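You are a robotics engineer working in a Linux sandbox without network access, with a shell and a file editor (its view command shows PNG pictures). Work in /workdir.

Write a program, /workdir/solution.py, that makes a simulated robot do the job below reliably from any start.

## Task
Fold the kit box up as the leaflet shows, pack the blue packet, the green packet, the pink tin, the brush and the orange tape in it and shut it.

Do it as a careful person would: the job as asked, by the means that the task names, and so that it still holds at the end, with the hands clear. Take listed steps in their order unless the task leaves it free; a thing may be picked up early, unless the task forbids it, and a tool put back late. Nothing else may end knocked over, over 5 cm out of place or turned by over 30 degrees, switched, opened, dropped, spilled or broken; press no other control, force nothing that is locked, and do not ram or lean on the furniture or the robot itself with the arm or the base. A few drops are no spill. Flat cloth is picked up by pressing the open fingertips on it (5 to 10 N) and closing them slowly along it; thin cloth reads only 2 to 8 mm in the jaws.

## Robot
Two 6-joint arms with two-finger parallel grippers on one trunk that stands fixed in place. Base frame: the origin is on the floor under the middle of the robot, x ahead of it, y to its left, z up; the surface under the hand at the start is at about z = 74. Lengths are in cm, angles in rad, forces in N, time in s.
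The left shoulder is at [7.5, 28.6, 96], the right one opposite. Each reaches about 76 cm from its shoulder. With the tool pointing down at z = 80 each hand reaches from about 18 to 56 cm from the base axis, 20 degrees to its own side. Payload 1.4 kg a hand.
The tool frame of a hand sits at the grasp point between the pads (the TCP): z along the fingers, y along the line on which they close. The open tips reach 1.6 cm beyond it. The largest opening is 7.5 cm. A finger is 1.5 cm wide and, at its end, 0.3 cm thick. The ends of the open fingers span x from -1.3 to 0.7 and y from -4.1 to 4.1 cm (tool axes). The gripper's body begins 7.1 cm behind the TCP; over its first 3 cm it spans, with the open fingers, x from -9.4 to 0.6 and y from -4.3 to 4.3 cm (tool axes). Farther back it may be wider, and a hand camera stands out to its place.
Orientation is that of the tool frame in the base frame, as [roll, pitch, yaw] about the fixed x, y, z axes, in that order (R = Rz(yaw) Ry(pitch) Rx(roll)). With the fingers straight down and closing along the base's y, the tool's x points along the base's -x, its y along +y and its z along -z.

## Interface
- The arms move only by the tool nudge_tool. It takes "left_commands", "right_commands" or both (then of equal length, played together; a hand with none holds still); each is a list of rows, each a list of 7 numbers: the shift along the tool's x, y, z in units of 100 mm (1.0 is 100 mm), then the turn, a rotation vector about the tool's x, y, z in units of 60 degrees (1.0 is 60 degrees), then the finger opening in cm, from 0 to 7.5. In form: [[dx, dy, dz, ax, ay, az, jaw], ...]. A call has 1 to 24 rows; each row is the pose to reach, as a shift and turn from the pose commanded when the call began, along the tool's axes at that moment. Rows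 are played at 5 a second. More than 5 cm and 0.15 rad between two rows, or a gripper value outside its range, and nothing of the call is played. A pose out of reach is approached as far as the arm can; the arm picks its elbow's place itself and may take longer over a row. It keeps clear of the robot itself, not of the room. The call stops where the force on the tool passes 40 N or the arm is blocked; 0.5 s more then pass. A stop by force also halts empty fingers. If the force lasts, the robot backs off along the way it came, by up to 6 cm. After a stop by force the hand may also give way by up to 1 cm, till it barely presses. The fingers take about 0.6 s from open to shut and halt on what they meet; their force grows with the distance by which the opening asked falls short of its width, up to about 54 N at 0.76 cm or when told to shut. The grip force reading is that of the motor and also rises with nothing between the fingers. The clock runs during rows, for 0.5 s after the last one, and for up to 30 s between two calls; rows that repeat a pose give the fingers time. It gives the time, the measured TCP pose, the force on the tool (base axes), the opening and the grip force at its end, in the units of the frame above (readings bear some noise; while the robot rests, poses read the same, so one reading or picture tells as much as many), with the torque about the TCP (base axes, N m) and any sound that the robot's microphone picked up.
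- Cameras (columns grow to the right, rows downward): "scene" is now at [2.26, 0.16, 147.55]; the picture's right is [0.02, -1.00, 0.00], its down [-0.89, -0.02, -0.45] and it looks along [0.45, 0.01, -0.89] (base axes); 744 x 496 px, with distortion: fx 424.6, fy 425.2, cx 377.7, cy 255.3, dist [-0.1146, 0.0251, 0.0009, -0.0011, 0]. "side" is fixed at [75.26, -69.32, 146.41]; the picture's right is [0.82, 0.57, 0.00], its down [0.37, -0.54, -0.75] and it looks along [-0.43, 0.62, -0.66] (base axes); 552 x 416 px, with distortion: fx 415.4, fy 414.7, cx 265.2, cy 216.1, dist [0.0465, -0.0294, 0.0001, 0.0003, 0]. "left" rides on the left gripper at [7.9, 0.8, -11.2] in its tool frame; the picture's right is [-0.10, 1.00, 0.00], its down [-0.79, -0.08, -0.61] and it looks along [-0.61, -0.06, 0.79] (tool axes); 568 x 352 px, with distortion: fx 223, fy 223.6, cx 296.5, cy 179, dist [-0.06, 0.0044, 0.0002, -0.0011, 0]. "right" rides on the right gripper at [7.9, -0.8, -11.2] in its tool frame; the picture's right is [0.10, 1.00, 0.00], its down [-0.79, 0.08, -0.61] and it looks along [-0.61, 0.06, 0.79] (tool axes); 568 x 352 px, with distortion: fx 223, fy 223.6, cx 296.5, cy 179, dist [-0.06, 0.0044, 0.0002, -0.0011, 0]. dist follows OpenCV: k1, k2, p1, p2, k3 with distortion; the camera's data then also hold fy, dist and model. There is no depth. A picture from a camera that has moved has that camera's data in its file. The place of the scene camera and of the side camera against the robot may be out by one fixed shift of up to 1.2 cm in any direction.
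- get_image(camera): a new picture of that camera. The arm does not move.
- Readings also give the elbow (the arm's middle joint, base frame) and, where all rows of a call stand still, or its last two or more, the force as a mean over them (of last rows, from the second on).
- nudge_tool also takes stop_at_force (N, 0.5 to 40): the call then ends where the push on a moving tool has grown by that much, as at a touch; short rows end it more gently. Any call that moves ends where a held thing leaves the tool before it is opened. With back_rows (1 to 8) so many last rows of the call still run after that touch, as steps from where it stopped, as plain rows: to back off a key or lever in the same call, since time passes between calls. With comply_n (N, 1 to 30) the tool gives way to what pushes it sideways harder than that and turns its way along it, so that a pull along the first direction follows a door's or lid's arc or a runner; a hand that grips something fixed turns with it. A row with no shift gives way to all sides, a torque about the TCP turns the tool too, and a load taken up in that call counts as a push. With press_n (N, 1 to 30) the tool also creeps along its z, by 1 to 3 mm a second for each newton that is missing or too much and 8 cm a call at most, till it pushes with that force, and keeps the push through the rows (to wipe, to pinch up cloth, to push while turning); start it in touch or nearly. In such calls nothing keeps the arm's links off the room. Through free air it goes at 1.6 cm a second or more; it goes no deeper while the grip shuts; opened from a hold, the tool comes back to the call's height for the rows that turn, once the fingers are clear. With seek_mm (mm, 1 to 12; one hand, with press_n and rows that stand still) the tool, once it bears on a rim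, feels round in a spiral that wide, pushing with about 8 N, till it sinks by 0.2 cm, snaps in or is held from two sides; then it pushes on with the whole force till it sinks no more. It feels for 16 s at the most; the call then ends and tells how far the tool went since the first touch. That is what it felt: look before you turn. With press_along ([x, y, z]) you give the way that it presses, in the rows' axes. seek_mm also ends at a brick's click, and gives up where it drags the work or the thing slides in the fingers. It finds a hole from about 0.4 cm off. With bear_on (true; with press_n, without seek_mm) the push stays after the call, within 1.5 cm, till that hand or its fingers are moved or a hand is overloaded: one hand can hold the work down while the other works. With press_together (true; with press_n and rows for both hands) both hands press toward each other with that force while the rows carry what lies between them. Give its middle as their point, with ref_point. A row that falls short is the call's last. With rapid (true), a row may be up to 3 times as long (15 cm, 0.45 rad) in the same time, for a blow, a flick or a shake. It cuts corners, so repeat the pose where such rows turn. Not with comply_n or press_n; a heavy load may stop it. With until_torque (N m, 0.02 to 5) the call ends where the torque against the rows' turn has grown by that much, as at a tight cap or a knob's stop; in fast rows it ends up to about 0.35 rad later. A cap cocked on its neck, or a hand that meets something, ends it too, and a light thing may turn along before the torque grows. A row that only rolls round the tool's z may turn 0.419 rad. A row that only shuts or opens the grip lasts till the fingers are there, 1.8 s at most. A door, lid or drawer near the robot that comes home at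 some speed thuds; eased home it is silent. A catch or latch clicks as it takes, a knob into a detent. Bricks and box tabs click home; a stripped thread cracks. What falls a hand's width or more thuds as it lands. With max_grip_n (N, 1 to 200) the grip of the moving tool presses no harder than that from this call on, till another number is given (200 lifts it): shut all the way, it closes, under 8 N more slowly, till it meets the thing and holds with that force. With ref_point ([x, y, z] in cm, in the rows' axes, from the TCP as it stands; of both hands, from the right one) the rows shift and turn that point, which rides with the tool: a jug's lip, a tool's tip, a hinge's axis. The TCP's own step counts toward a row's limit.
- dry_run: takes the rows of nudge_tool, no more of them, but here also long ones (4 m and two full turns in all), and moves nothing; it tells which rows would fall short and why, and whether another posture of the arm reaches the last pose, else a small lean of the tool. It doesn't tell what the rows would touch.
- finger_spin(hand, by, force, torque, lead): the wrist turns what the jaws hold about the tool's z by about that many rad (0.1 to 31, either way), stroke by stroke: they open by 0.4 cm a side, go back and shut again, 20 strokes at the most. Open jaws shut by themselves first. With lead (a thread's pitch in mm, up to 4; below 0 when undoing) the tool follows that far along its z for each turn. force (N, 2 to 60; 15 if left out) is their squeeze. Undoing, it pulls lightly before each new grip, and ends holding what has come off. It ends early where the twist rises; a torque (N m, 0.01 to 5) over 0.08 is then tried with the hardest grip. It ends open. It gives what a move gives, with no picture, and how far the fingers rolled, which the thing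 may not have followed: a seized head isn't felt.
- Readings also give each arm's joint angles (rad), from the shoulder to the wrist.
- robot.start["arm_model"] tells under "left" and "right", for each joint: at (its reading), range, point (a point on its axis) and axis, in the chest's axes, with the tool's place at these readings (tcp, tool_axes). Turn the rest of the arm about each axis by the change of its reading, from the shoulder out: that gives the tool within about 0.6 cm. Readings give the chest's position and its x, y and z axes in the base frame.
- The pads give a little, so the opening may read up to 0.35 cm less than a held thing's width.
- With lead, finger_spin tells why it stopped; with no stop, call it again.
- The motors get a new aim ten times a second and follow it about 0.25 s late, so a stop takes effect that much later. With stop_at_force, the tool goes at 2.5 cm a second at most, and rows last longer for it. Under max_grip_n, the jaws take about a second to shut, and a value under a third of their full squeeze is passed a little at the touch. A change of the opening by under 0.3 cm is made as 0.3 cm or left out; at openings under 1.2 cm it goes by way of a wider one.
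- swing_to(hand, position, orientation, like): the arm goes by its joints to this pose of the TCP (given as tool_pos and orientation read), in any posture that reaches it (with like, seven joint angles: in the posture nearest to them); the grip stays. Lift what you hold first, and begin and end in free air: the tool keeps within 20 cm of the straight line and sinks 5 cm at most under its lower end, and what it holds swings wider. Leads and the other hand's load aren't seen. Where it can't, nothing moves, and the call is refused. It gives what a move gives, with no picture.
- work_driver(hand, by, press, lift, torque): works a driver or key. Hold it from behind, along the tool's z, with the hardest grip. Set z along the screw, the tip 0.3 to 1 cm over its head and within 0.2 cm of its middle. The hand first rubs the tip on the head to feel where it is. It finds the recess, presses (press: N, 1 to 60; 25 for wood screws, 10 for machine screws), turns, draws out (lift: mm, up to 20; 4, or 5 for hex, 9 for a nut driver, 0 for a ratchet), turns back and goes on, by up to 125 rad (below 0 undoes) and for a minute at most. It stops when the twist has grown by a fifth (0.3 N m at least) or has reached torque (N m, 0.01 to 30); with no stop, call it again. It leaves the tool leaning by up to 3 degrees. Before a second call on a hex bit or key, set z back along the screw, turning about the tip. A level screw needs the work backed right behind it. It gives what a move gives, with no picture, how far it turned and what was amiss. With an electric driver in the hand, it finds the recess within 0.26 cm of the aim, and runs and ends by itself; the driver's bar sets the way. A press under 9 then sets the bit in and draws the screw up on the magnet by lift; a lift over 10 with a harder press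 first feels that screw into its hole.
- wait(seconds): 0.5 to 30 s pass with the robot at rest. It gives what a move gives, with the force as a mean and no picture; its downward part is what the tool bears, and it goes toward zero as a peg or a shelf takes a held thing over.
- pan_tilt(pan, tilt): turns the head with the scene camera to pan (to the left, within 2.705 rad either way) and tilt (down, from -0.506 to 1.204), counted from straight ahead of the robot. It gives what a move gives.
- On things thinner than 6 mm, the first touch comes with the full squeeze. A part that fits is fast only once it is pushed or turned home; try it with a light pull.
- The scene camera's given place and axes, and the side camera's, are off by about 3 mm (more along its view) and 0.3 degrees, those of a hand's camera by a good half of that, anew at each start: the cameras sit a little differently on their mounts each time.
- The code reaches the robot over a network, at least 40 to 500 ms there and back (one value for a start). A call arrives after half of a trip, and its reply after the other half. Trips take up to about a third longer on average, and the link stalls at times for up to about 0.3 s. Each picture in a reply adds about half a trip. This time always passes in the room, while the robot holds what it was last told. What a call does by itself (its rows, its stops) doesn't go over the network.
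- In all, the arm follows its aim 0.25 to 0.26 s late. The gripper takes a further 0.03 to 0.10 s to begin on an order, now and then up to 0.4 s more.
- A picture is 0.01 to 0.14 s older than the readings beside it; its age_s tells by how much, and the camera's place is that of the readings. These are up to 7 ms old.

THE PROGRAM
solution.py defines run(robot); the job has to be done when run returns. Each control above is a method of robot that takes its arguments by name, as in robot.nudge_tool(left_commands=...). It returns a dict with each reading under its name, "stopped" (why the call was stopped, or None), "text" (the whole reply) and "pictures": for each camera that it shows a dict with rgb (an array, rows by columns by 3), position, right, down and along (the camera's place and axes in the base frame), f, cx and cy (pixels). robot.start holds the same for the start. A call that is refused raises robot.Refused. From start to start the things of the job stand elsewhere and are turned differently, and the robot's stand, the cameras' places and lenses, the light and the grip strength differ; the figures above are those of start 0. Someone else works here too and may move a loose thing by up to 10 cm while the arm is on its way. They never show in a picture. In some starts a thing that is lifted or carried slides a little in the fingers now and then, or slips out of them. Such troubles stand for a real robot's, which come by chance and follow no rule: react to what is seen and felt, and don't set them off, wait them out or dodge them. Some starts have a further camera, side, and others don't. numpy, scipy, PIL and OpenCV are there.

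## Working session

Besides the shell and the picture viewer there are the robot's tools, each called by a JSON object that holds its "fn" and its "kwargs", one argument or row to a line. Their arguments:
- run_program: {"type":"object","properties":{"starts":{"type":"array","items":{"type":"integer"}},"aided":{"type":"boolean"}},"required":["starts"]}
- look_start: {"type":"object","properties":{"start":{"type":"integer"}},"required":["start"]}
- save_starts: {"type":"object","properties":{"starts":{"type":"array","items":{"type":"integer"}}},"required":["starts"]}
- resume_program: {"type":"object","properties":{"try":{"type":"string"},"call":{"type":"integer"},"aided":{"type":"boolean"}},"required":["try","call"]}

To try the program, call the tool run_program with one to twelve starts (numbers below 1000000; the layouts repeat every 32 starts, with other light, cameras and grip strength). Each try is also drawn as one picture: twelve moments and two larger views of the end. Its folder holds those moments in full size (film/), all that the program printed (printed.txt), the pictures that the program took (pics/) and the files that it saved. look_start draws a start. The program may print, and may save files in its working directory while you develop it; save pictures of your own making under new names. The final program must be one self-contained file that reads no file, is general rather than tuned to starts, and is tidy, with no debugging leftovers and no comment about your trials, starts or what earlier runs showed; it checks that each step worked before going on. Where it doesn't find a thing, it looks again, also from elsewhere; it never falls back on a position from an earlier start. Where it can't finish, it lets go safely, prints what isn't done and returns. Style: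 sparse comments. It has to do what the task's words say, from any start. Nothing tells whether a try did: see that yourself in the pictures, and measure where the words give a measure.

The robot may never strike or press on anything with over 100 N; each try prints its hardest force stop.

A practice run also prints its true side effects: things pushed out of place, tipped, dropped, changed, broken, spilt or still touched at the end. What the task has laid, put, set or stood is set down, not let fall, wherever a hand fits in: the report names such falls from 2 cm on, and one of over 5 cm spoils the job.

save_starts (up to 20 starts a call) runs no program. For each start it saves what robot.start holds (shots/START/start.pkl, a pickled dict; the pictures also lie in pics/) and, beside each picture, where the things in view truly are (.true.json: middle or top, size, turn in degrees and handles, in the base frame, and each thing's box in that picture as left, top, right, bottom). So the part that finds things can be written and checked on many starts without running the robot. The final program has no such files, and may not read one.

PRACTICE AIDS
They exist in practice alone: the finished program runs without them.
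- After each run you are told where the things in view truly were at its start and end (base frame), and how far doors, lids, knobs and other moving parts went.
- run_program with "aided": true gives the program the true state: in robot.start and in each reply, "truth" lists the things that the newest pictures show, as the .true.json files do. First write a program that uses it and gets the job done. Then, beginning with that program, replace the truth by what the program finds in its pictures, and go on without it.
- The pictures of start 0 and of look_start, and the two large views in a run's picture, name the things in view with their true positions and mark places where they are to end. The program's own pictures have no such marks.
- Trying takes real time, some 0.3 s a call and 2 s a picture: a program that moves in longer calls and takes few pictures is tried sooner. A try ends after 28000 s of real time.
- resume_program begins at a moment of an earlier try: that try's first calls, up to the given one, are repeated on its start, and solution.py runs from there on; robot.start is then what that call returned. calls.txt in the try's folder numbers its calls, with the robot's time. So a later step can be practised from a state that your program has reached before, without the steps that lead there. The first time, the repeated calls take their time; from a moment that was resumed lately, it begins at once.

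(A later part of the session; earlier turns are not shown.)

```bash
cd /workdir; cat src/h_fold.py
```

```text
# ---------------------------------------------------------------- folding

SIDES, WINGS, EARS = ['side+', 'side-'], ['wing+', 'wing-'], ['back ear+', 'back ear-', 'front ear+', 'front ear-']


class Folder(Eyes):
    """Folds the blank up into an open box."""

    def plan(self, stroke, skip=(), others=None, hands=HANDS, paired=False):
        return self.choose(stroke.moved(*placement(self.box.pose)), self.obstacles(skip), others, hands, paired and others is not None)

    def approach(self, make, skip=(), plan=None, others=None, hands=HANDS):
        """Go to a stroke's first waypoint and look from there; gives its waypoints as the box then lies."""
        for attempt in range(3):
            plan = plan or self.plan(make(), skip, others, hands)
            if plan.margin < -.6:
                raise Cramped('no posture for the stroke')
            self.begin(plan)
            before = self.box.rims(), self.box.pose.copy()
            self.look(plan.hand)
            if norm(self.box.world(self.box.rims()) - self.box.world(*before)).max() < 1.5:
                return plan, self.again(plan, make())
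            plan = None
        raise Trouble('the box keeps moving')

    def again(self, plan, stroke):
        return stroke.moved(*placement(self.box.pose)).keys(plan.index)

    def ease(self, strokes, poses):
        """For each pose of the box: the margin that the best alternative of the hardest stroke has."""
        R, t = spin(EZ, poses[:, 2])[:, None, None], np.c_[poses[:, :2], np.full(len(poses), TABLE)][:, None, None]
        worst = np.full(len(poses), 9.)
        for s in strokes:
            tip, tool, force, best = turned(R, s.tip) + t, R @ s.R, turned(R, s.force), np.full(len(poses), -9.)
            jaw = np.broadcast_to(s.jaw, tip.shape[:-1])
            for side in {1, -1} - {-np.sign(s.end[0] * np.cos(self.box.pose[2]))}:
                q, spare, forearm = posture(side, tip, tool)
                *aim, twist = strained(tip, tool, force)
                margin = np.minimum.reduce([spare - 1, posture(side, *aim)[1] - 1, (.24 - twist) * 40]).min(2)
                margin = np.minimum(margin, np.minimum(2 * floor_gap(tip, tool, jaw).min(2) + 1, (1.3 - abs(np.diff(q, axis=2)).max((2, 3))) * 6))
                margin = np.minimum(margin, self.room.footing(tip, tool, jaw, force))
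                k = margin > -3
                balls = covering(tip[k], tool[k], jaw[k], forearm[k])
                margin[k] = np.minimum(margin[k], np.minimum(2 * plate_gap(balls) - .8, self.room.gap(balls)).min(1, initial=9))
                best = np.maximum(best, margin.max(1))
            worst = np.minimum(worst, best)
        return worst

    def contents(self):
        return [name for name, pose in self.room.items.items() if (abs(self.box.local(pose * vec(1, 1, 0))[:2]) < (10, 9)).all()]

    def handles(self):
        return [n for n in ('side+', 'side-', 'front') if self.box.angle[n] > 55 and (n != 'front' or self.tucked)]

    def suit(self, *strokes):
        """Slide the box to where the strokes can be played, unless they can where it is."""
        for attempt in range(3):
            cramped, self.cramped = self.cramped, False
            here = -9. if cramped else self.ease(strokes, self.box.pose[None])[0]
            if here > .6 - .3 * attempt:
                return
            steps = np.array(grid(np.arange(-12, 13, 2), np.arange(-9, 10, 3), np.arange(-24, 25, 8) * DEG if self.handles() else [0])).T
            poses, rims = self.box.pose + steps, self.box.rims()
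            room = np.array([self.room.fit(self.box.world(rims, pose), pose, self.contents()) for pose in poses])
            way = norm(steps * vec(1, 1, 20))
            keep = np.argsort(way + 1e3 * (room < min(0., room[way.argmin()])))[:(room >= min(0., room[way.argmin()])).sum()][:260]
            ease = self.ease(strokes, poses[keep])
            astray = np.hypot(poses[keep, 1] + 2 * np.cos(poses[keep, 2]), 20 * wrap(poses[keep, 2], np.pi))
            cost = np.exp(1.5 - ease) + way[keep] / 16 + astray / 20 + .5 * np.exp(-room[keep])
            i = (cost * np.where(way[keep] < 3, 1 + 99 * cramped, 1 + cramped * self.random.random(len(keep)))).argmin()
            if ease[i] < here + .3:
                return
            self.release()
            self.slide(poses[keep[i]])

    def slide(self, goal):
        start, (R1, t1) = self.box.pose.copy(), placement(goal)

        def stroke():
            R0, t0 = placement(self.box.pose)
            if self.handles():
                tip, R, rock = (np.concatenate(a) for a in zip(*[handle_keys(self.box, n) for n in self.handles()]))
                jaw, shut, cost, press, drag = 4., 0., abs(rock) / 30, 0 * EZ, 0 * EZ
            else:
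                tools = leanings(20, 20, 8)
                u, v, j = grid((-4, 0, 4), (2, 7), range(len(tools)))
                tip, R = np.c_[u, v, 0 * u + CARD], tools[j.astype(int)]
                jaw = shut = 6.
                cost, press = 30 * abs(R[:, 2, 1]) + abs(u) / 4 + abs(v - 7) / 5, -6 * EZ
                drag = 3.3 * R0.T @ unit(t1 - t0 + 1e-6)
            end, Q = (tip @ R1.T + t1 - t0) @ R0, R0.T @ R1 @ R
            return Stroke([key(tip + 6 * EZ, R, jaw), key(tip, R, jaw), key(tip, R, shut, press + drag), key(end, Q, shut, press + drag),
                           key(end, Q, shut, press), key(end, Q, jaw), key(end + 6 * EZ, Q, jaw)], cost)

        plan, keys = self.approach(stroke, skip=['side+', 'side-', 'front ear+', 'front ear-'] + family('front') if self.handles() else NAMES)
        self.move(plan.arm, keys[:2])
        if self.handles() and self.grip(plan.arm, 0) < .08:
            raise Trouble('missed the wall')
        self.move(plan.arm, keys[2:3], step=1.5)
        bias = self.settle(plan.arm, keys[3], np.zeros(3), vec(3, 3, 0))
        self.move(plan.arm, [key(keys[4][0] + bias / 3, *keys[4][1:])] + keys[5:], step=1.5)
        old, riding = Box(self.box.pose), {name: self.room.items.pop(name) for name in self.contents()}
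        self.box.pose = np.array(goal)
        self.look(plan.hand, 4)
        for name, pose in riding.items():
            self.room.items.setdefault(name, vec(*self.box.world(old.local(pose * vec(1, 1, 0)))[:2], pose[2] + self.box.pose[2] - old.pose[2]))
        self.log('slide', plan, start, goal)

    def pinch(self, name):
        self.release()
        plan, keys = self.approach(lambda: pinch_stroke(self.box, name), family(name))
        arm, out, before = plan.arm, placement(self.box.pose)[0] @ PANELS[name].out, free_edge(self.box, name)[1]
        self.move(arm, keys[:2])
        self.move(arm, keys[2:4], step=1.)
        self.move(arm, keys[4:5], step=.5, hold=2, max_grip_n=29)
        held = arm.width, arm.squeeze
        self.move(arm, keys[5:], step=1.5)
        end = arm.width, arm.squeeze
        tip, R = arm.planned()
        self.move(arm, [key(tip, R, arm.jaw, -3 * EZ)], hold=0)
        self.move(arm, [key(tip + .9 * out + .5 * EZ, R, min(7.5, arm.width + 2.2))], max_grip_n=200)
        self.move(arm, [key(tip + 2.5 * EZ + out, R, 7.5), key(keys[0][0] + EZ, keys[0][1], 7.5)])
        bent = 'top' if name == 'inner' else name
        self.expect(name, self.box.angle[name] + 1, 4)
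        self.expect(bent, self.box.angle[bent] + 11, 9)
        self.look(plan.hand)
        self.log('pinch', plan, name, plan.stroke.top, vec(*held, *end))
        if free_edge(self.box, name)[1] < before + 4:
            self.failures.append(plan)

    def capture(self, arm, keys):
        self.move(arm, keys[:2])
        self.move(arm, keys[2:4], step=1.)
        self.grip(arm, 0)
        self.move(arm, keys[4:5], step=1.)
        if arm.width < .08:
            raise Trouble('the panel is not between the fingers')

    def roll(self, name, plan):
        plan, keys = self.approach(lambda: roll_stroke(self.box, name), family(name), plan)
        self.capture(plan.arm, keys)
        self.move(plan.arm, keys[5:8], step=1.5)
        held = plan.arm.width
        self.move(plan.arm, keys[8:])
        self.expect(name, max(self.box.angle[name], sprung(plan.stroke.top[0])))
        self.look(plan.hand)
        self.log('roll', plan, name, plan.stroke.top, held)

    def flatten(self, name):
        self.suit(flatten_stroke(self.box, name, True))
        plan, keys = self.held(lambda: flatten_stroke(self.box, name), family(name), 16, PANELS[name].crease * EY)
        self.move(plan.arm, keys[:2])
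        self.move(plan.arm, keys[2:9], step=1.)
        self.move(plan.arm, keys[9:])
        for each in family(name):
            self.expect(each, *((89, 5) if each == name else (-20, 20)))
        self.look(plan.hand)
        self.log('flatten', plan, name)

    def recover(self):
        for attempt in range(3):
            for arm in sorted(self.arms.values(), key=lambda arm: arm.jaw + arm.width, reverse=True):
                self.withdraw(arm)
            try:
                return self.review()
            except (Trouble, self.robot.Refused) as trouble:
                print(f'standing back: {trouble}')

    def persist(self, what, done, step, tries, names=()):
        """Repeat a step until it shows as done."""
        self.failures = []
        for attempt in range(tries):
            if done():
                return
            try:
                step()
            except (Trouble, self.robot.Refused) as trouble:
                print(f'{what}: {trouble}')
                self.failures += [self.last] * bool(self.last)
                self.doubt.update(dict.fromkeys(names, 20.))
                self.recover()
                self.cramped = isinstance(trouble, Cramped)
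                self.log('review', None)
        if not done():
            raise Trouble(what + ' is not done')

    def fold(self, name, enough=56):
        def step():
            self.suit(*folding_strokes(self.box, name))
            plan = self.plan(roll_stroke(self.box, name), family(name)) if self.box.angle[name] > 6 else None
            if plan and plan.margin > -.3 and (plan.stroke.risk[0] < 3 or self.box.angle[name] > 30):
                self.roll(name, plan)
            else:
                self.pinch(name)
        self.persist('folding the ' + name, lambda: self.box.angle[name] > enough, step, 12, [name])

    def partners(self, make, skip, hold, around=(), paired=False):
        """The plans for a stroke and for holding the box with the other hand meanwhile."""
        pairs = []
        for hand in HANDS:
            work = self.plan(make(), skip, hands=[hand])
            if work.margin > -.6:
                pairs.append((work, self.plan(hold(), around, work.balls(), [OTHER[hand]], paired)))
                if pairs[-1][1].margin < 1:
                    work = self.plan(make(), skip, pairs[-1][1].balls(), [hand], paired)
                    pairs.append((work, self.plan(hold(), around, work.balls(), [OTHER[hand]], paired)))
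        pairs = [p for p in pairs if min(p[0].margin, p[1].margin) > -.6]
        if not pairs:
            raise Cramped('no postures for both hands')
        return min(pairs, key=lambda p: p[0].score + p[1].score)

    def bring(self, plan, make):
        """Like approach, but the other hand stays where it is."""
        if plan.margin < -.6:
            raise Cramped('no posture for the stroke')
        self.last = plan
        self.travel(plan.arm, plan.keys[0])
        self.look(plan.hand)
        return plan, self.again(plan, make())

    def held(self, make, skip, press, near):
        """Press the box down with one hand and bring the other to the start of a stroke."""
        def hold():
            return hold_stroke(self.box, press, near)
        work, holder = self.partners(make, skip, hold)
        if holder.arm.force[2] > 1 - press or arm_gap(work.balls(), holder.arm.balls()).min() < 3:
            self.release()
            holder, keys = self.approach(hold, (), holder, work.balls(), [holder.hand])
            self.move(holder.arm, keys)
        return self.bring(work, make)

    def release(self):
        for arm in self.arms.values():
            if arm.force[2] < -1 and arm.jaw == 0 and arm.planned()[0][2] < TABLE + 4:
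                tip, R = arm.planned()
                if arm.width > .08:
                    self.move(arm, [key(tip, R)])
                    self.grip(arm, 3.)
                self.move(arm, [key(tip, R, arm.jaw), key(vec(*tip[:2], TABLE + 7.5), R, arm.jaw)])

    def fold_ear(self, name, enough=79):
        def step():
            if self.cramped or self.ease([ear_stroke(self.box, name, True)], self.box.pose[None])[0] < 0:
                self.suit(ear_stroke(self.box, name, True))
            plan, keys = self.held(lambda: ear_stroke(self.box, name), family(PANELS[name].parent), 9, -1.2 * PANELS[name].crease[1] * EY)
            self.move(plan.arm, keys[:2])
            if self.grip(plan.arm, 0) < .08:
                raise Trouble('missed the ear')
            self.move(plan.arm, keys[2:7])
            held = plan.arm.width
            self.move(plan.arm, keys[7:])
            self.expect(name, max(self.box.angle[name], sprung(plan.stroke.top[0])))
            self.look(plan.hand)
            self.log('ear', plan, name, plan.stroke.top, held)
        self.persist('folding the ' + name, lambda: self.box.angle[name] > enough, step, 6, [name])

    def raise_front(self):
        plan, keys = self.held(lambda: raise_stroke(self.box), family('front'), 16, 8 * EY)
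        self.capture(plan.arm, keys)
        self.move(plan.arm, keys[5:7], step=1.5)
        self.move(plan.arm, keys[7:])
        self.expect('front', 43, 10)
        for name, angle in (('top', 16), ('inner', 7)):
            self.expect(name, np.clip(self.box.angle[name], angle, 35), 8)
        self.look(plan.hand)
        self.log('raise', plan)

    def tuck(self):
        plan, keys = self.held(lambda: tuck_stroke(self.box), family('front') + EARS[2:], 16, 8 * EY)
        arm, bias, v = plan.arm, 0., placement(self.box.pose)[0][:, 1]
        self.move(arm, keys[:2])
        self.move(arm, keys[2:5])
        for tip, *rest in keys[5:7]:
            for again in range(3):
                self.move(arm, [key(tip + bias * v, *rest)], step=1.)
                miss = (tip - arm.pose()[0]) @ v
                if abs(miss) < .2:
                    break
                bias = np.clip(bias + miss, -1.5, 1.5)
        self.heard = ''
        self.move(arm, [key(tip + bias * v, *rest) for tip, *rest in keys[7:13]], step=1., hold=6, max_grip_n=200)
        self.log('tuck', plan, bias, self.box.local(arm.pose()[0]), arm.width, arm.squeeze)
        self.seat(plan, *keys[12][:2])
        clicked = 'click' in self.heard
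        self.move(arm, [key(arm.pose()[0], keys[12][1])])
        self.grip(arm, 2.7 if clicked else 7.5)
        self.move(arm, [key(keys[12][0] + (7 if clicked else 9) * EZ, keys[12][1], arm.jaw)])
        for name, latched, loose in (('front', 90, 50), ('top', 80, 42), ('inner', 100, 55)):
            self.expect(name, *((latched, 6) if clicked else (loose, 15)))
        self.look(plan.hand)
        self.tucked = self.box.angle['front'] > 78 and free_edge(self.box, 'inner')[0][2] < 1.5
        self.log('tucked', plan, clicked, self.tucked)
        if self.tucked:
            for name in family('front') + SIDES + EARS[2:]:
                self.expect(name, {'top': 80., 'inner': 100.}.get(name, 90.), FIXED)

    def seat(self, plan, foot, R):
        """Rock the squeezed wall till its tabs slide over the floor; then stroke them down into their slots."""
        arm, u = plan.arm, placement(self.box.pose)[0][:, 0]
        tip = arm.pose()[0]
        for rocking in range(7):
            if arm.width > 1.15:
                self.move(arm, [key(tip, R, 0, up * EZ, moment * u) for moment, up in ((110, 3), (-90, -5), (0, 0))], step=.5)
                self.log('rock', plan, arm.width)
        for squeeze in (9, 12, 7, 12):
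            if 'click' in self.heard or not .5 < arm.width < 1.5:
                return
            self.move(arm, [key(arm.pose()[0], R)])
            self.grip(arm, 1.7)
            self.move(arm, [key(foot + 1.8 * EZ, R, 1.7)])
            self.grip(arm, 0, squeeze, hold=5)
            self.move(arm, [key(foot, R, 0, -(4 + 1.3 * squeeze) * EZ)], step=1., hold=4)
            self.log('stroke', plan, squeeze, arm.width, self.box.local(arm.pose()[0]), arm.felt())

    def fold_front(self):
        def step():
            if self.cramped:
                self.suit(tuck_stroke(self.box, True), *[raise_stroke(self.box, True)] * int(self.box.angle['front'] < 30))
            if self.box.angle['front'] > 30:
                return self.tuck()
            if free_edge(self.box, 'inner')[1] < 10:
                return self.pinch('inner')
            self.raise_front()
        self.persist('rolling the front wall over', lambda: self.tucked, step, 14, family('front'))
        self.release()

    def crease(self, name):
        """Stand a panel up and press its crease, so that it stays upright."""
        def step():
            self.fold(name)
            self.flatten(name)
            self.pressed.add(name)
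        self.persist('creasing the ' + name, lambda: name in self.pressed and self.box.angle[name] > 82, step, 4, family(name))

    def fold_up(self):
        def easiest(names):
            return sorted(names, key=lambda name: -self.ease(folding_strokes(self.box, name), self.box.pose[None])[0])

        def sides():
            for name in easiest(SIDES):
                self.fold(name)

        def flat():
            for name in SIDES:
                self.crease(name)

        def ears():
            def step():
                self.suit(pinch_stroke(self.box, 'inner', True))
                self.pinch('inner')
            self.persist('lifting the inner wall', lambda: free_edge(self.box, 'inner')[1] > 12, step, 9)
            self.suit(*[ear_stroke(self.box, name, True) for name in EARS])
            for name in EARS:
                self.fold_ear(name)

        def flaps():
            for name in easiest(WINGS):
                self.fold(name)
            self.fold('flap', 48)

        def wings():
            for name in WINGS:
                self.crease(name)
            self.release()

        return [('sides', sides), ('flat', flat), ('ears', ears), ('front', self.fold_front), ('flaps', flaps), ('wings', wings)]
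```

```bash
cd /workdir; cat src/d_room.py src/e_rig.py
```

```text
# ---------------------------------------------------------------- the table and what is on it

# length, width, height of the coloured part, tone
ITEMS = {'blue packet': (8., 4.5, 1.8, (-.3, .45)), 'green packet': (6.5, 4., 1.8, (-.26, -1.)), 'pink tin': (4.6, 4.6, .5, (.6, .3)),
         'brush': (8., 3., 1.8, (.12, -.2)), 'orange tape': (5., 5., 1.8, (.52, -.6))}
CELL, LEVEL = .25, TABLE + .9
CHART = np.stack(np.meshgrid(np.arange(10, 112, CELL), np.arange(-76, 76, CELL), 0., indexing='ij'), -1)[:, :, 0]
SHEET, SLOPE = (42.5, 31.5), 75 * DEG                    # the leaflet on its stand


def disc(radius):
    return cv2.getStructuringElement(cv2.MORPH_ELLIPSE, (2 * int(radius / CELL) + 1,) * 2)


def opened(chart, radius):
    return cv2.morphologyEx(np.float32(chart), cv2.MORPH_OPEN, disc(radius))


def closed(chart, radius):
    return cv2.morphologyEx(np.float32(chart), cv2.MORPH_CLOSE, disc(radius))


def on_sheet(across, up):
    return along(across, EY) + along(up, vec(np.cos(SLOPE), 0, np.sin(SLOPE)))


def placed(points, poses):
    return points @ np.swapaxes(spin(EZ, poses[..., 2]), -1, -2) + (poses * vec(1, 1, 0) + TABLE * EZ)[..., None, :]


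def charted(view, points):
    """The cells of the chart, as pixels, in front of which a view shows the points."""
    shadow = view.C + along((view.C[2] - LEVEL) / np.maximum(view.C[2] - points[..., 2], 1), points - view.C)
    return (shadow - CHART[0, 0])[..., 1::-1] / CELL


def girth(name, grow=0.):
    """Points round an item's foot."""
    length, width = ITEMS[name][:2]
    round_ = along(np.cos(np.arange(24) * np.pi / 12), EX) + along(np.sin(np.arange(24) * np.pi / 12), EY)
    return (round_ if length == width else round_ / abs(round_).max(1)[:, None]) * (vec(length, width, 0) / 2 + grow)


class Room:
    """The table's edges, the leaflet's pose and those of the items, as last seen."""

    def __init__(self):
        self.near, self.far, self.right, self.left = -99., 199., -199., 199.
        self.leaflet, self.items, self.handled = None, {}, set()
        self.bare = np.zeros(CHART.shape[:2], np.uint8)

    def survey(self, view, random):
        self.bare |= opened(view.likeness(CHART + TABLE * EZ, 1) > .3, 1.) > 0
        count, labels, stats = cv2.connectedComponentsWithStats(self.bare)[:3]
        top = CHART[(stats[:, 4] > 1500)[labels] & (labels > 0)]
        if len(top) < 8000:
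            return False
        (self.near, self.right, _), (self.far, self.left, _) = np.percentile(top, (.05, 99.95), axis=0)

        w, (across, up) = SHEET[0] / 2, grid(np.linspace(-1, 1, 15), (.4, 1.2, 3, 7, 12, 18))
        edge, rise = grid((-1, 1), np.arange(1, 14))
        paper = np.vstack([on_sheet(across * (w - .5), up), on_sheet(edge * (w - 1.3), rise)])
        around = np.vstack([on_sheet(across * w, 0) - along(up / 4 + .3, EX), on_sheet(edge * (w + .7), rise)])

        def score(poses):
            seen = view.likeness(placed(paper, poses), 1)
            beside = view.likeness(placed(around, poses), 1)
            return beside.clip(-.3).sum(1) - np.maximum(seen, 3 * seen).sum(1) - 999 * (poses[:, 0] > self.far - 10)

        crowd = random.uniform((self.near + 20, self.right + w, -.4), (self.far - 10, self.left - w, .4), (1500, 3))
        pose, best = search(score, crowd, vec(1.5, 2, .06), random, 9)
        self.best = best
        if best > 150:
            self.leaflet = pose
        return self.leaflet is not None

    def evidence(self, view, box):
        """For each item a chart of what speaks for it (1) and against it (-1)."""
        pixels = view.pixels(CHART + LEVEL * EZ)
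        tone, light, free = pick(view.tone, pixels), pick(view.maps, pixels)[..., 2], pick(np.float32(~view.robot), pixels) > .9

        def behind(shapes):
            mask = np.zeros(light.shape, np.uint8)
            for corners in shapes:
                cv2.fillConvexPoly(mask, cv2.convexHull(np.round(charted(view, corners)).astype(np.int32)), 1)
            return cv2.dilate(mask, disc(.4)) > 0

        R, t = stacked_frames(box.pose, box.angles())
        panels = [panel.corners @ R.T + t for panel, R, t in zip(PANELS.values(), R[0], t[0])]
        free &= ~behind([np.maximum(corners, (0, -999, TABLE + 2.5)) for corners in panels if corners[:, 2].max() > TABLE + 3])
        x, y = CHART[..., 0], CHART[..., 1]
        around = behind([placed(on_sheet(*grid(vec(-.5, .5) * SHEET[0], (0, SHEET[1]))), self.leaflet)])
        around |= (x < self.near - 4) | (x > self.far) | (y < self.right) | (y > self.left)
        tones = np.vstack([[item[3] for item in ITEMS.values()], TONES * vec(1, 1.2, 1)[:, None]])
        off = dict(zip([*ITEMS, 'grey', 'card', 'table'], norm(tone - tones[:, None, None].astype(np.float32))))
        grey, brush = off.pop('grey'), off.pop('brush')
        signs = {name: np.clip((np.min([v for n, v in off.items() if n != name], 0) - off[name]) / .15, -1, 1) for name in off}
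        coloured = np.max([signs[name] for name in ITEMS if name in signs], 0) > 0
        bare = free & (off['table'] < .15)
        dark = np.median(light[bare]) - light if bare.any() else 0 * light
        ground = opened(light, .4)
        sunken = (closed(ground, 1.8) - ground) * ('brush' in self.handled)
        signs = {name: signs[name] * np.clip((grey - .08) / .12, 0, 1) for name in ITEMS if name in signs}
        signs = {name: np.maximum(sign, 2 * closed(sign > .1, 2.2) - 1) for name, sign in signs.items()}
        signs['brush'] = np.where(behind(panels), (sunken - .2) / .1, np.minimum((off['table'] - .19) / .07, (dark - .1) / .1)).clip(-1, 1)
        signs['brush'][(closed(coloured, 1.) > 0) | (x < self.near)] = -1
        return {name: smooth(np.where(around, -1, sign) * free, 1.) for name, sign in signs.items()}

    def spot(self, view, box, random):
        """The poses of the items that a view shows well enough, on the table or on the card."""
        found = {}; self.misfit = {}; self.maps = self.evidence(view, box)
        for name, signs in self.maps.items():
            height = ITEMS[name][2]
            points = np.array([[girth(name, grow) + z * EZ for z in (1.8 - height, 1.8)] for grow in (-1, -.45, .45, .9)])

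            def marks(poses):
                seen = pick(signs, charted(view, placed(points.reshape(-1, 3), poses))).reshape(-1, *points.shape[:-1]).min(2)
                return seen[:, :2].mean((1, 2)), -seen[:, 2:].mean((1, 2))

            peaks, crowd = smooth(signs, 4) - smooth(signs, 12) / 2, []
            for k in range(4):
                i, j = np.unravel_index(peaks.argmax(), peaks.shape)
                crowd.append(CHART[i, j] + random.normal(size=(60, 3)) * vec(.8, .8, 3))
                peaks[max(i - 16, 0):i + 16, max(j - 16, 0):j + 16] = -9
            pose = search(lambda poses: np.average(marks(poses), 0, (3, 2)), np.vstack(crowd), vec(.5, .5, .15), random, 8)[0]
            self.misfit[name] = np.ravel(marks(pose[None])), pose
            inside, outside = marks(pose[None])
            if inside > .12 and outside > .35 and inside + outside > 1.05:
                found[name] = pose
        return found

    def gap(self, balls):
        """The gap between covered arms and the leaflet or the wall beside the table."""
        gaps = self.left + 1 - balls[..., 1]
        if self.leaflet is not None:
            R, t = placement(self.leaflet)
            x, y, z = np.moveaxis((balls - t) @ R, -1, 0)
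            beyond = np.stack([z * np.cos(SLOPE) - x * np.sin(SLOPE), abs(y) - SHEET[0] / 2, z - SHEET[1]], -1)
            gaps = np.minimum(gaps, norm(beyond.clip(0)) + np.minimum(beyond.max(-1), 0))
        return (gaps - RADII).min(-1) - .5

    def footing(self, tip, R, jaw, force):
        """How well the table bears fingertips that press down, or feel their way along it."""
        inside = tip[..., 0] - self.near - 1 - abs(R[..., 0, 1]) * jaw / 2 * (force[..., 2] > -5)
        return np.where((force[..., 2] < -2.5) & (tip[..., 2] < TABLE + 2.5), 2 * inside, 9).min(-1)

    def rim_gap(self, points):
        """How far points are inside the table's edges and in front of the leaflet."""
        R, t = placement(self.leaflet)
        (x, y), (ahead, aside) = points.T[:2], ((points - t) @ R).T[:2]
        return np.minimum.reduce([x - self.near, self.left - y, y - self.right, np.maximum(-ahead, abs(aside) - SHEET[0] / 2)])

    def top(self, name, pose):
        return placed(np.vstack([girth(name), 0 * EZ]) + 1.8 * EZ, pose)

    def loose(self, skip=()):
        return np.vstack([self.top(name, pose) for name, pose in self.items.items() if name not in skip] + [np.zeros((0, 3))])

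    def fit(self, rims, pose, contents):
        """How much room the box has to spare at a pose, on the table and among the things."""
        low, loose = rims[rims[:, 2] < TABLE + 2.5][::2, :2], self.loose(contents)[:, :2]
        return min(self.rim_gap(np.maximum(rims, (self.near + 9, -999, 0))).min() - 1.5, rims[:, 0].mean() - self.near - 4,
                   pose[0] - self.near - (9 if contents else 5), norm(low[:, None] - loose).min(initial=9) - .8)

# ---------------------------------------------------------------- moving

def badness(margins):
    return np.exp(-margins.clip(-20)).sum(1) + 25 * (margins.min(1) < 0)


class Plan:
    """The alternative of a stroke that a hand is to play."""

    def __init__(self, arm, stroke, i, score, margin):
        self.arm, self.hand, self.stroke = arm, arm.name, stroke.only([i])
        self.keys, self.index, self.score, self.margin = stroke.keys(i), stroke.index[i], score, margin

    def balls(self):
        return self.stroke.balls(self.arm.side)[0]


class Rig:
    """Both arms: playing waypoints, choosing among strokes and travelling clear of things."""

    def __init__(self, robot):
        self.robot = robot
        self.arms = {hand: Arm(hand, robot.start) for hand in HANDS}
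        self.room, self.box = Room(), None
        self.random = np.random.default_rng(0)
        self.heard, self.last, self.failures, self.cramped = '', None, [], False

    def note(self, reply):
        for arm in self.arms.values():
            arm.read(reply)
        self.heard += reply['text']
        return reply

    def play(self, arm, aims, jaws, hold=1, **options):
        rows = []
        for aim, last, jaw in zip(aims, [arm.cmd] + aims, jaws):
            (p0, R0), (p1, R1) = arm.fk(last)[:2], arm.fk(aim)[:2]
            n = int(max(norm(p1 - p0) / 4.5, norm(logr(R0.T @ R1)) / .135)) + 1
            rows += [(last + (aim - last) * i / n, float(np.clip(jaw, 0, 7.5))) for i in range(1, n + 1)]
        rows += rows[-1:] * hold
        for i in range(0, len(rows), 24):
            (p0, R0), commands = arm.aim, []
            for arm.cmd, arm.jaw in rows[i:i + 24]:
                p, R = arm.aim = arm.fk(arm.cmd)[:2]
                commands.append([*(R0.T @ (p - p0) / 10), *(logr(R0.T @ R) / (60 * DEG)), arm.jaw])
            reply = self.note(self.robot.nudge_tool(**{arm.name + '_commands': commands}, **options))
            if reply['stopped']:
                for each in self.arms.values():
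                    each.lose_track(each.q)
                raise Trouble(f"the {arm.name} arm {reply['stopped']}")
            short = re.search(r'out of reach[^:]*: row (\d+)', reply['text'])
            if short:
                arm.lose_track(rows[i + int(short[1]) - 1][0])
                raise Trouble(f'the {arm.name} arm fell short')

    def move(self, arm, keys, step=2., **options):
        """Go through waypoints in straight lines."""
        theta, (p0, R0), push0, jaw0 = arm.way, arm.planned(), arm.force, arm.jaw
        track, jaws = [], []
        for p, R, jaw, force, moment in keys:
            push, turn = np.r_[force, moment], logr(R0.T @ R)
            n = int(max(norm(p - p0) / step, norm(turn) / min(.11, step * .06), norm(force - push0[:3]) / 4)) + 1
            for t in np.arange(1, n + 1) / n:
                Rt = R0 @ rotv(turn * t)
                theta = arm.ik(p0 + (p - p0) * t - Rt @ TIP, Rt, theta)[0]
                track.append((theta, push0 + (push - push0) * t))
                jaws.append(jaw0 + (jaw - jaw0) * t if jaw > 0 else 0.)
            p0, R0, push0, jaw0 = p, R, push, jaw
        self.play(arm, arm.commands(track), jaws, **options)

    def settle(self, arm, waypoint, bias, limit):
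        """Go to a waypoint against an unknown load; gives how far beyond it the arm had to aim."""
        for again in range(4):
            self.move(arm, [key(waypoint[0] + bias, *waypoint[1:])], step=1.)
            better = np.clip(bias + waypoint[0] - arm.pose()[0], -limit, limit)
            if norm(better - bias) < .25:
                break
            bias = better
        return bias

    def grip(self, arm, jaw, force=200, hold=2):
        self.play(arm, [arm.cmd], [jaw], hold=hold, max_grip_n=force)
        return arm.width

    def obstacles(self, skip=()):
        points = [self.box.world(self.box.raised(skip))] if self.box else []
        return np.vstack(points + [self.room.loose(skip)])

    def shunned(self, hand, stroke):
        """What it costs each alternative to resemble one that has failed."""
        return sum(4 * np.exp(-norm(stroke.tip[:, 0] - f.keys[0][0]) / 4 - norm(norm(stroke.R[:, 0] - f.keys[0][1])) / .4)
                   for f in self.failures if f.hand == hand)

    def choose(self, stroke, points=None, others=None, hands=HANDS, paired=False):
        """The best alternative of a stroke, by its margins to the arm's limits and to things."""
        best = None
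        for hand in hands:
            arm, s = self.arms[hand], stroke
            tip, R, twist = strained(s.tip, s.R, s.force)
            q, spare = posture(arm.side, s.tip, s.R)[:2]
            jump = abs(np.diff(q, axis=1)).max((1, 2), initial=0)
            M = np.c_[np.minimum(spare, posture(arm.side, tip, R)[1]).min(1) - 1, (.22 - twist.max(1)) * 40, (1.3 - jump) * 6,
                      2 * floor_gap(s.tip, s.R, s.jaw).min(1), self.room.footing(s.tip, s.R, s.jaw, s.force)]
            cost = s.cost + self.shunned(hand, s)
            rank = badness(M) + cost
            order = np.argsort(rank)
            for first in range(0, len(order), 250):
                keep = order[first:first + 250]
                if best and rank[keep[0]] > min(best.score, 30):
                    break
                part = s.only(keep)
                balls = part.balls(arm.side)
                planned = balls[:, :s.tip.shape[1]]
                margins = [M[keep], 2 * plate_gap(balls).min(1) - .4, self.room.gap(planned).min(1),
                           planned[..., len(BALLS):, 2].min((1, 2)) - TABLE - 5]
                if points is not None:
                    margins.append(2 * hand_gap(part.tip, part.R, part.jaw, points).min(1))
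                if paired:
                    margins.append(np.min([arm_gap(balls[:, k], other) for k, other in enumerate(others[:s.tip.shape[1]])], 0) - 2.5)
                elif others is not None:
                    margins.append(arm_gap(balls, others).min(1) - 3)
                margins = np.column_stack(margins)
                score = badness(margins) + cost[keep]
                i = score.argmin()
                if best is None or score[i] < best.score:
                    best = Plan(arm, part, i, score[i], margins[i].min())
                    best.margins = margins[i]
        return best

    def clearances(self, arm, q, jaw, points, carried):
        tip, R = tip_pose(arm.side, q)
        forearm = posture(arm.side, tip, R)[2]
        balls = covering(tip, R, jaw, forearm)
        low = np.minimum(floor_gap(tip, R, jaw), tip[..., 2] - abs(R[..., 2, 1]) * jaw / 2 - TABLE)
        gaps = [plate_gap(balls) + 1, self.room.gap(balls), arm_gap(balls, self.arms[OTHER[arm.name]].balls()) - 2,
                low - 1 - carried, hand_gap(tip - carried * EZ, R, jaw, points), hand_gap(tip, R, jaw, points),
                np.maximum(norm(forearm[..., :2] - vec(2, 0)) - 12, 10 - forearm[..., 0]).min(-1)]
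        return np.stack(gaps, -1)

    def travel(self, arm, goal, carried=0., speed=.13):
        """Go by the joints to a waypoint, round whatever is in the way."""
        tip, R, jaw = goal[:3]
        start, end = arm.way, arm.ik(tip - R @ TIP, R, posture(arm.side, tip, R)[0])[0]
        wide, points = max(jaw, arm.width), self.obstacles()
        ends = self.clearances(arm, np.array([start, end]), wide, points, carried)

        def samples(route):
            legs = [np.linspace(a, b, int(abs(b - a).max() / speed) + 2)[1:] for a, b in zip(route, route[1:])]
            return np.vstack(legs)

        def lifted(q, by):
            return q - by * vec(0, 1, 0, -.5, 0, 0)

        best = None
        for attempt in range(120):
            if attempt < 4:
                by = .12 * attempt
                route = [start, lifted(start, by), lifted(end, by), end] if by else [start, end]
            else:
                noise = self.random.normal(size=(2, 6)) * vec(.2, .2, .2, .3, .3, .3) * min(2., attempt / 30)
                share = self.random.uniform(0, .4, 2)
                vias = np.array([start + (end - start) * share[0], end + (start - end) * share[1]])
                route = [start, *np.clip(lifted(vias, self.random.uniform(0, .45)) + noise, LOW + .1, HIGH - .1), end]
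            q = samples(route)
            need = np.minimum.reduce([np.full((len(q), 1), 2.) + 0 * ends[0]] +
                                     [e - .2 + 3 * abs(q - at).max(1)[:, None] for e, at in zip(ends, (start, end))])
            slack = (self.clearances(arm, q, wide, points, carried) - need).min()
            if best is None or slack > best[0]:
                best = slack, q
            if slack > 0:
                break
        if best[0] < -1.2:
            raise Cramped(f'no free way for the {arm.name} arm')
        self.play(arm, arm.commands([(q, np.zeros(6)) for q in best[1]]), [jaw] * len(best[1]))

    def park(self, arm, others=None):
        """Draw an arm back, clear of where the other one is and is going."""
        turn, reach = grid((-10, 5, 20, 35, 50), (21, 26))
        out = along(np.cos(turn * DEG), EX) + along(arm.side * np.sin(turn * DEG), EY)
        stroke = Stroke([key(vec(6, 30 * arm.side, 97) + along(reach, out), frame(.2 * out - EZ, -out), arm.jaw)],
                        cost=abs(turn - 35) / 50 + reach / 100)
        there = self.arms[OTHER[arm.name]].balls()
        plan = self.choose(stroke, others=there if others is None else np.vstack([there, others]), hands=[arm.name])
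        if norm(arm.planned()[0] - plan.keys[0][0]) > 1:
            self.travel(arm, plan.keys[0])

    def begin(self, plan):
        self.park(self.arms[OTHER[plan.hand]], plan.balls())
        self.last = plan
        self.travel(plan.arm, plan.keys[0])

    def withdraw(self, arm):
        """Let go, back away from the work and take up the thread after a stop."""
        for attempt in range(3):
            try:
                tip, R = arm.pose()
                jaw = 7.5 if arm.width > .5 else 3.
                if tip[2] < TABLE + 20 and attempt < 2:
                    self.move(arm, [key(tip, R, arm.jaw)])
                    self.grip(arm, jaw)
                    back, up, inward = grid((0, 2, 4.5), (0, 3, 6), (0, 3, 6))
                    away = tip - along(back, R[:, 2])
                    end = away + along(up, EZ) + along(inward, unit((vec(6, 30 * arm.side, 0) - tip) * vec(1, 1, 0)))
                    stroke = Stroke([key(away, R, jaw), key(end, R, jaw)], cost=9 - back - .7 * up + .2 * inward)
                    self.move(arm, self.choose(stroke, others=self.arms[OTHER[arm.name]].balls(), hands=[arm.name]).keys)
                if arm.lost:
                    q, (p, R) = arm.q.copy(), arm.fk(arm.q)[:2]
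                    self.note(self.robot.swing_to(hand=arm.name, position=list(p), like=list(np.insert(q, 2, 0)),
                                                  orientation=list(Rotation.from_matrix(R).as_euler('xyz'))))
                    arm.cmd, arm.aim, arm.goal, arm.lost = q, (p, R), None, False
                return
            except (Trouble, self.robot.Refused):
                continue
```

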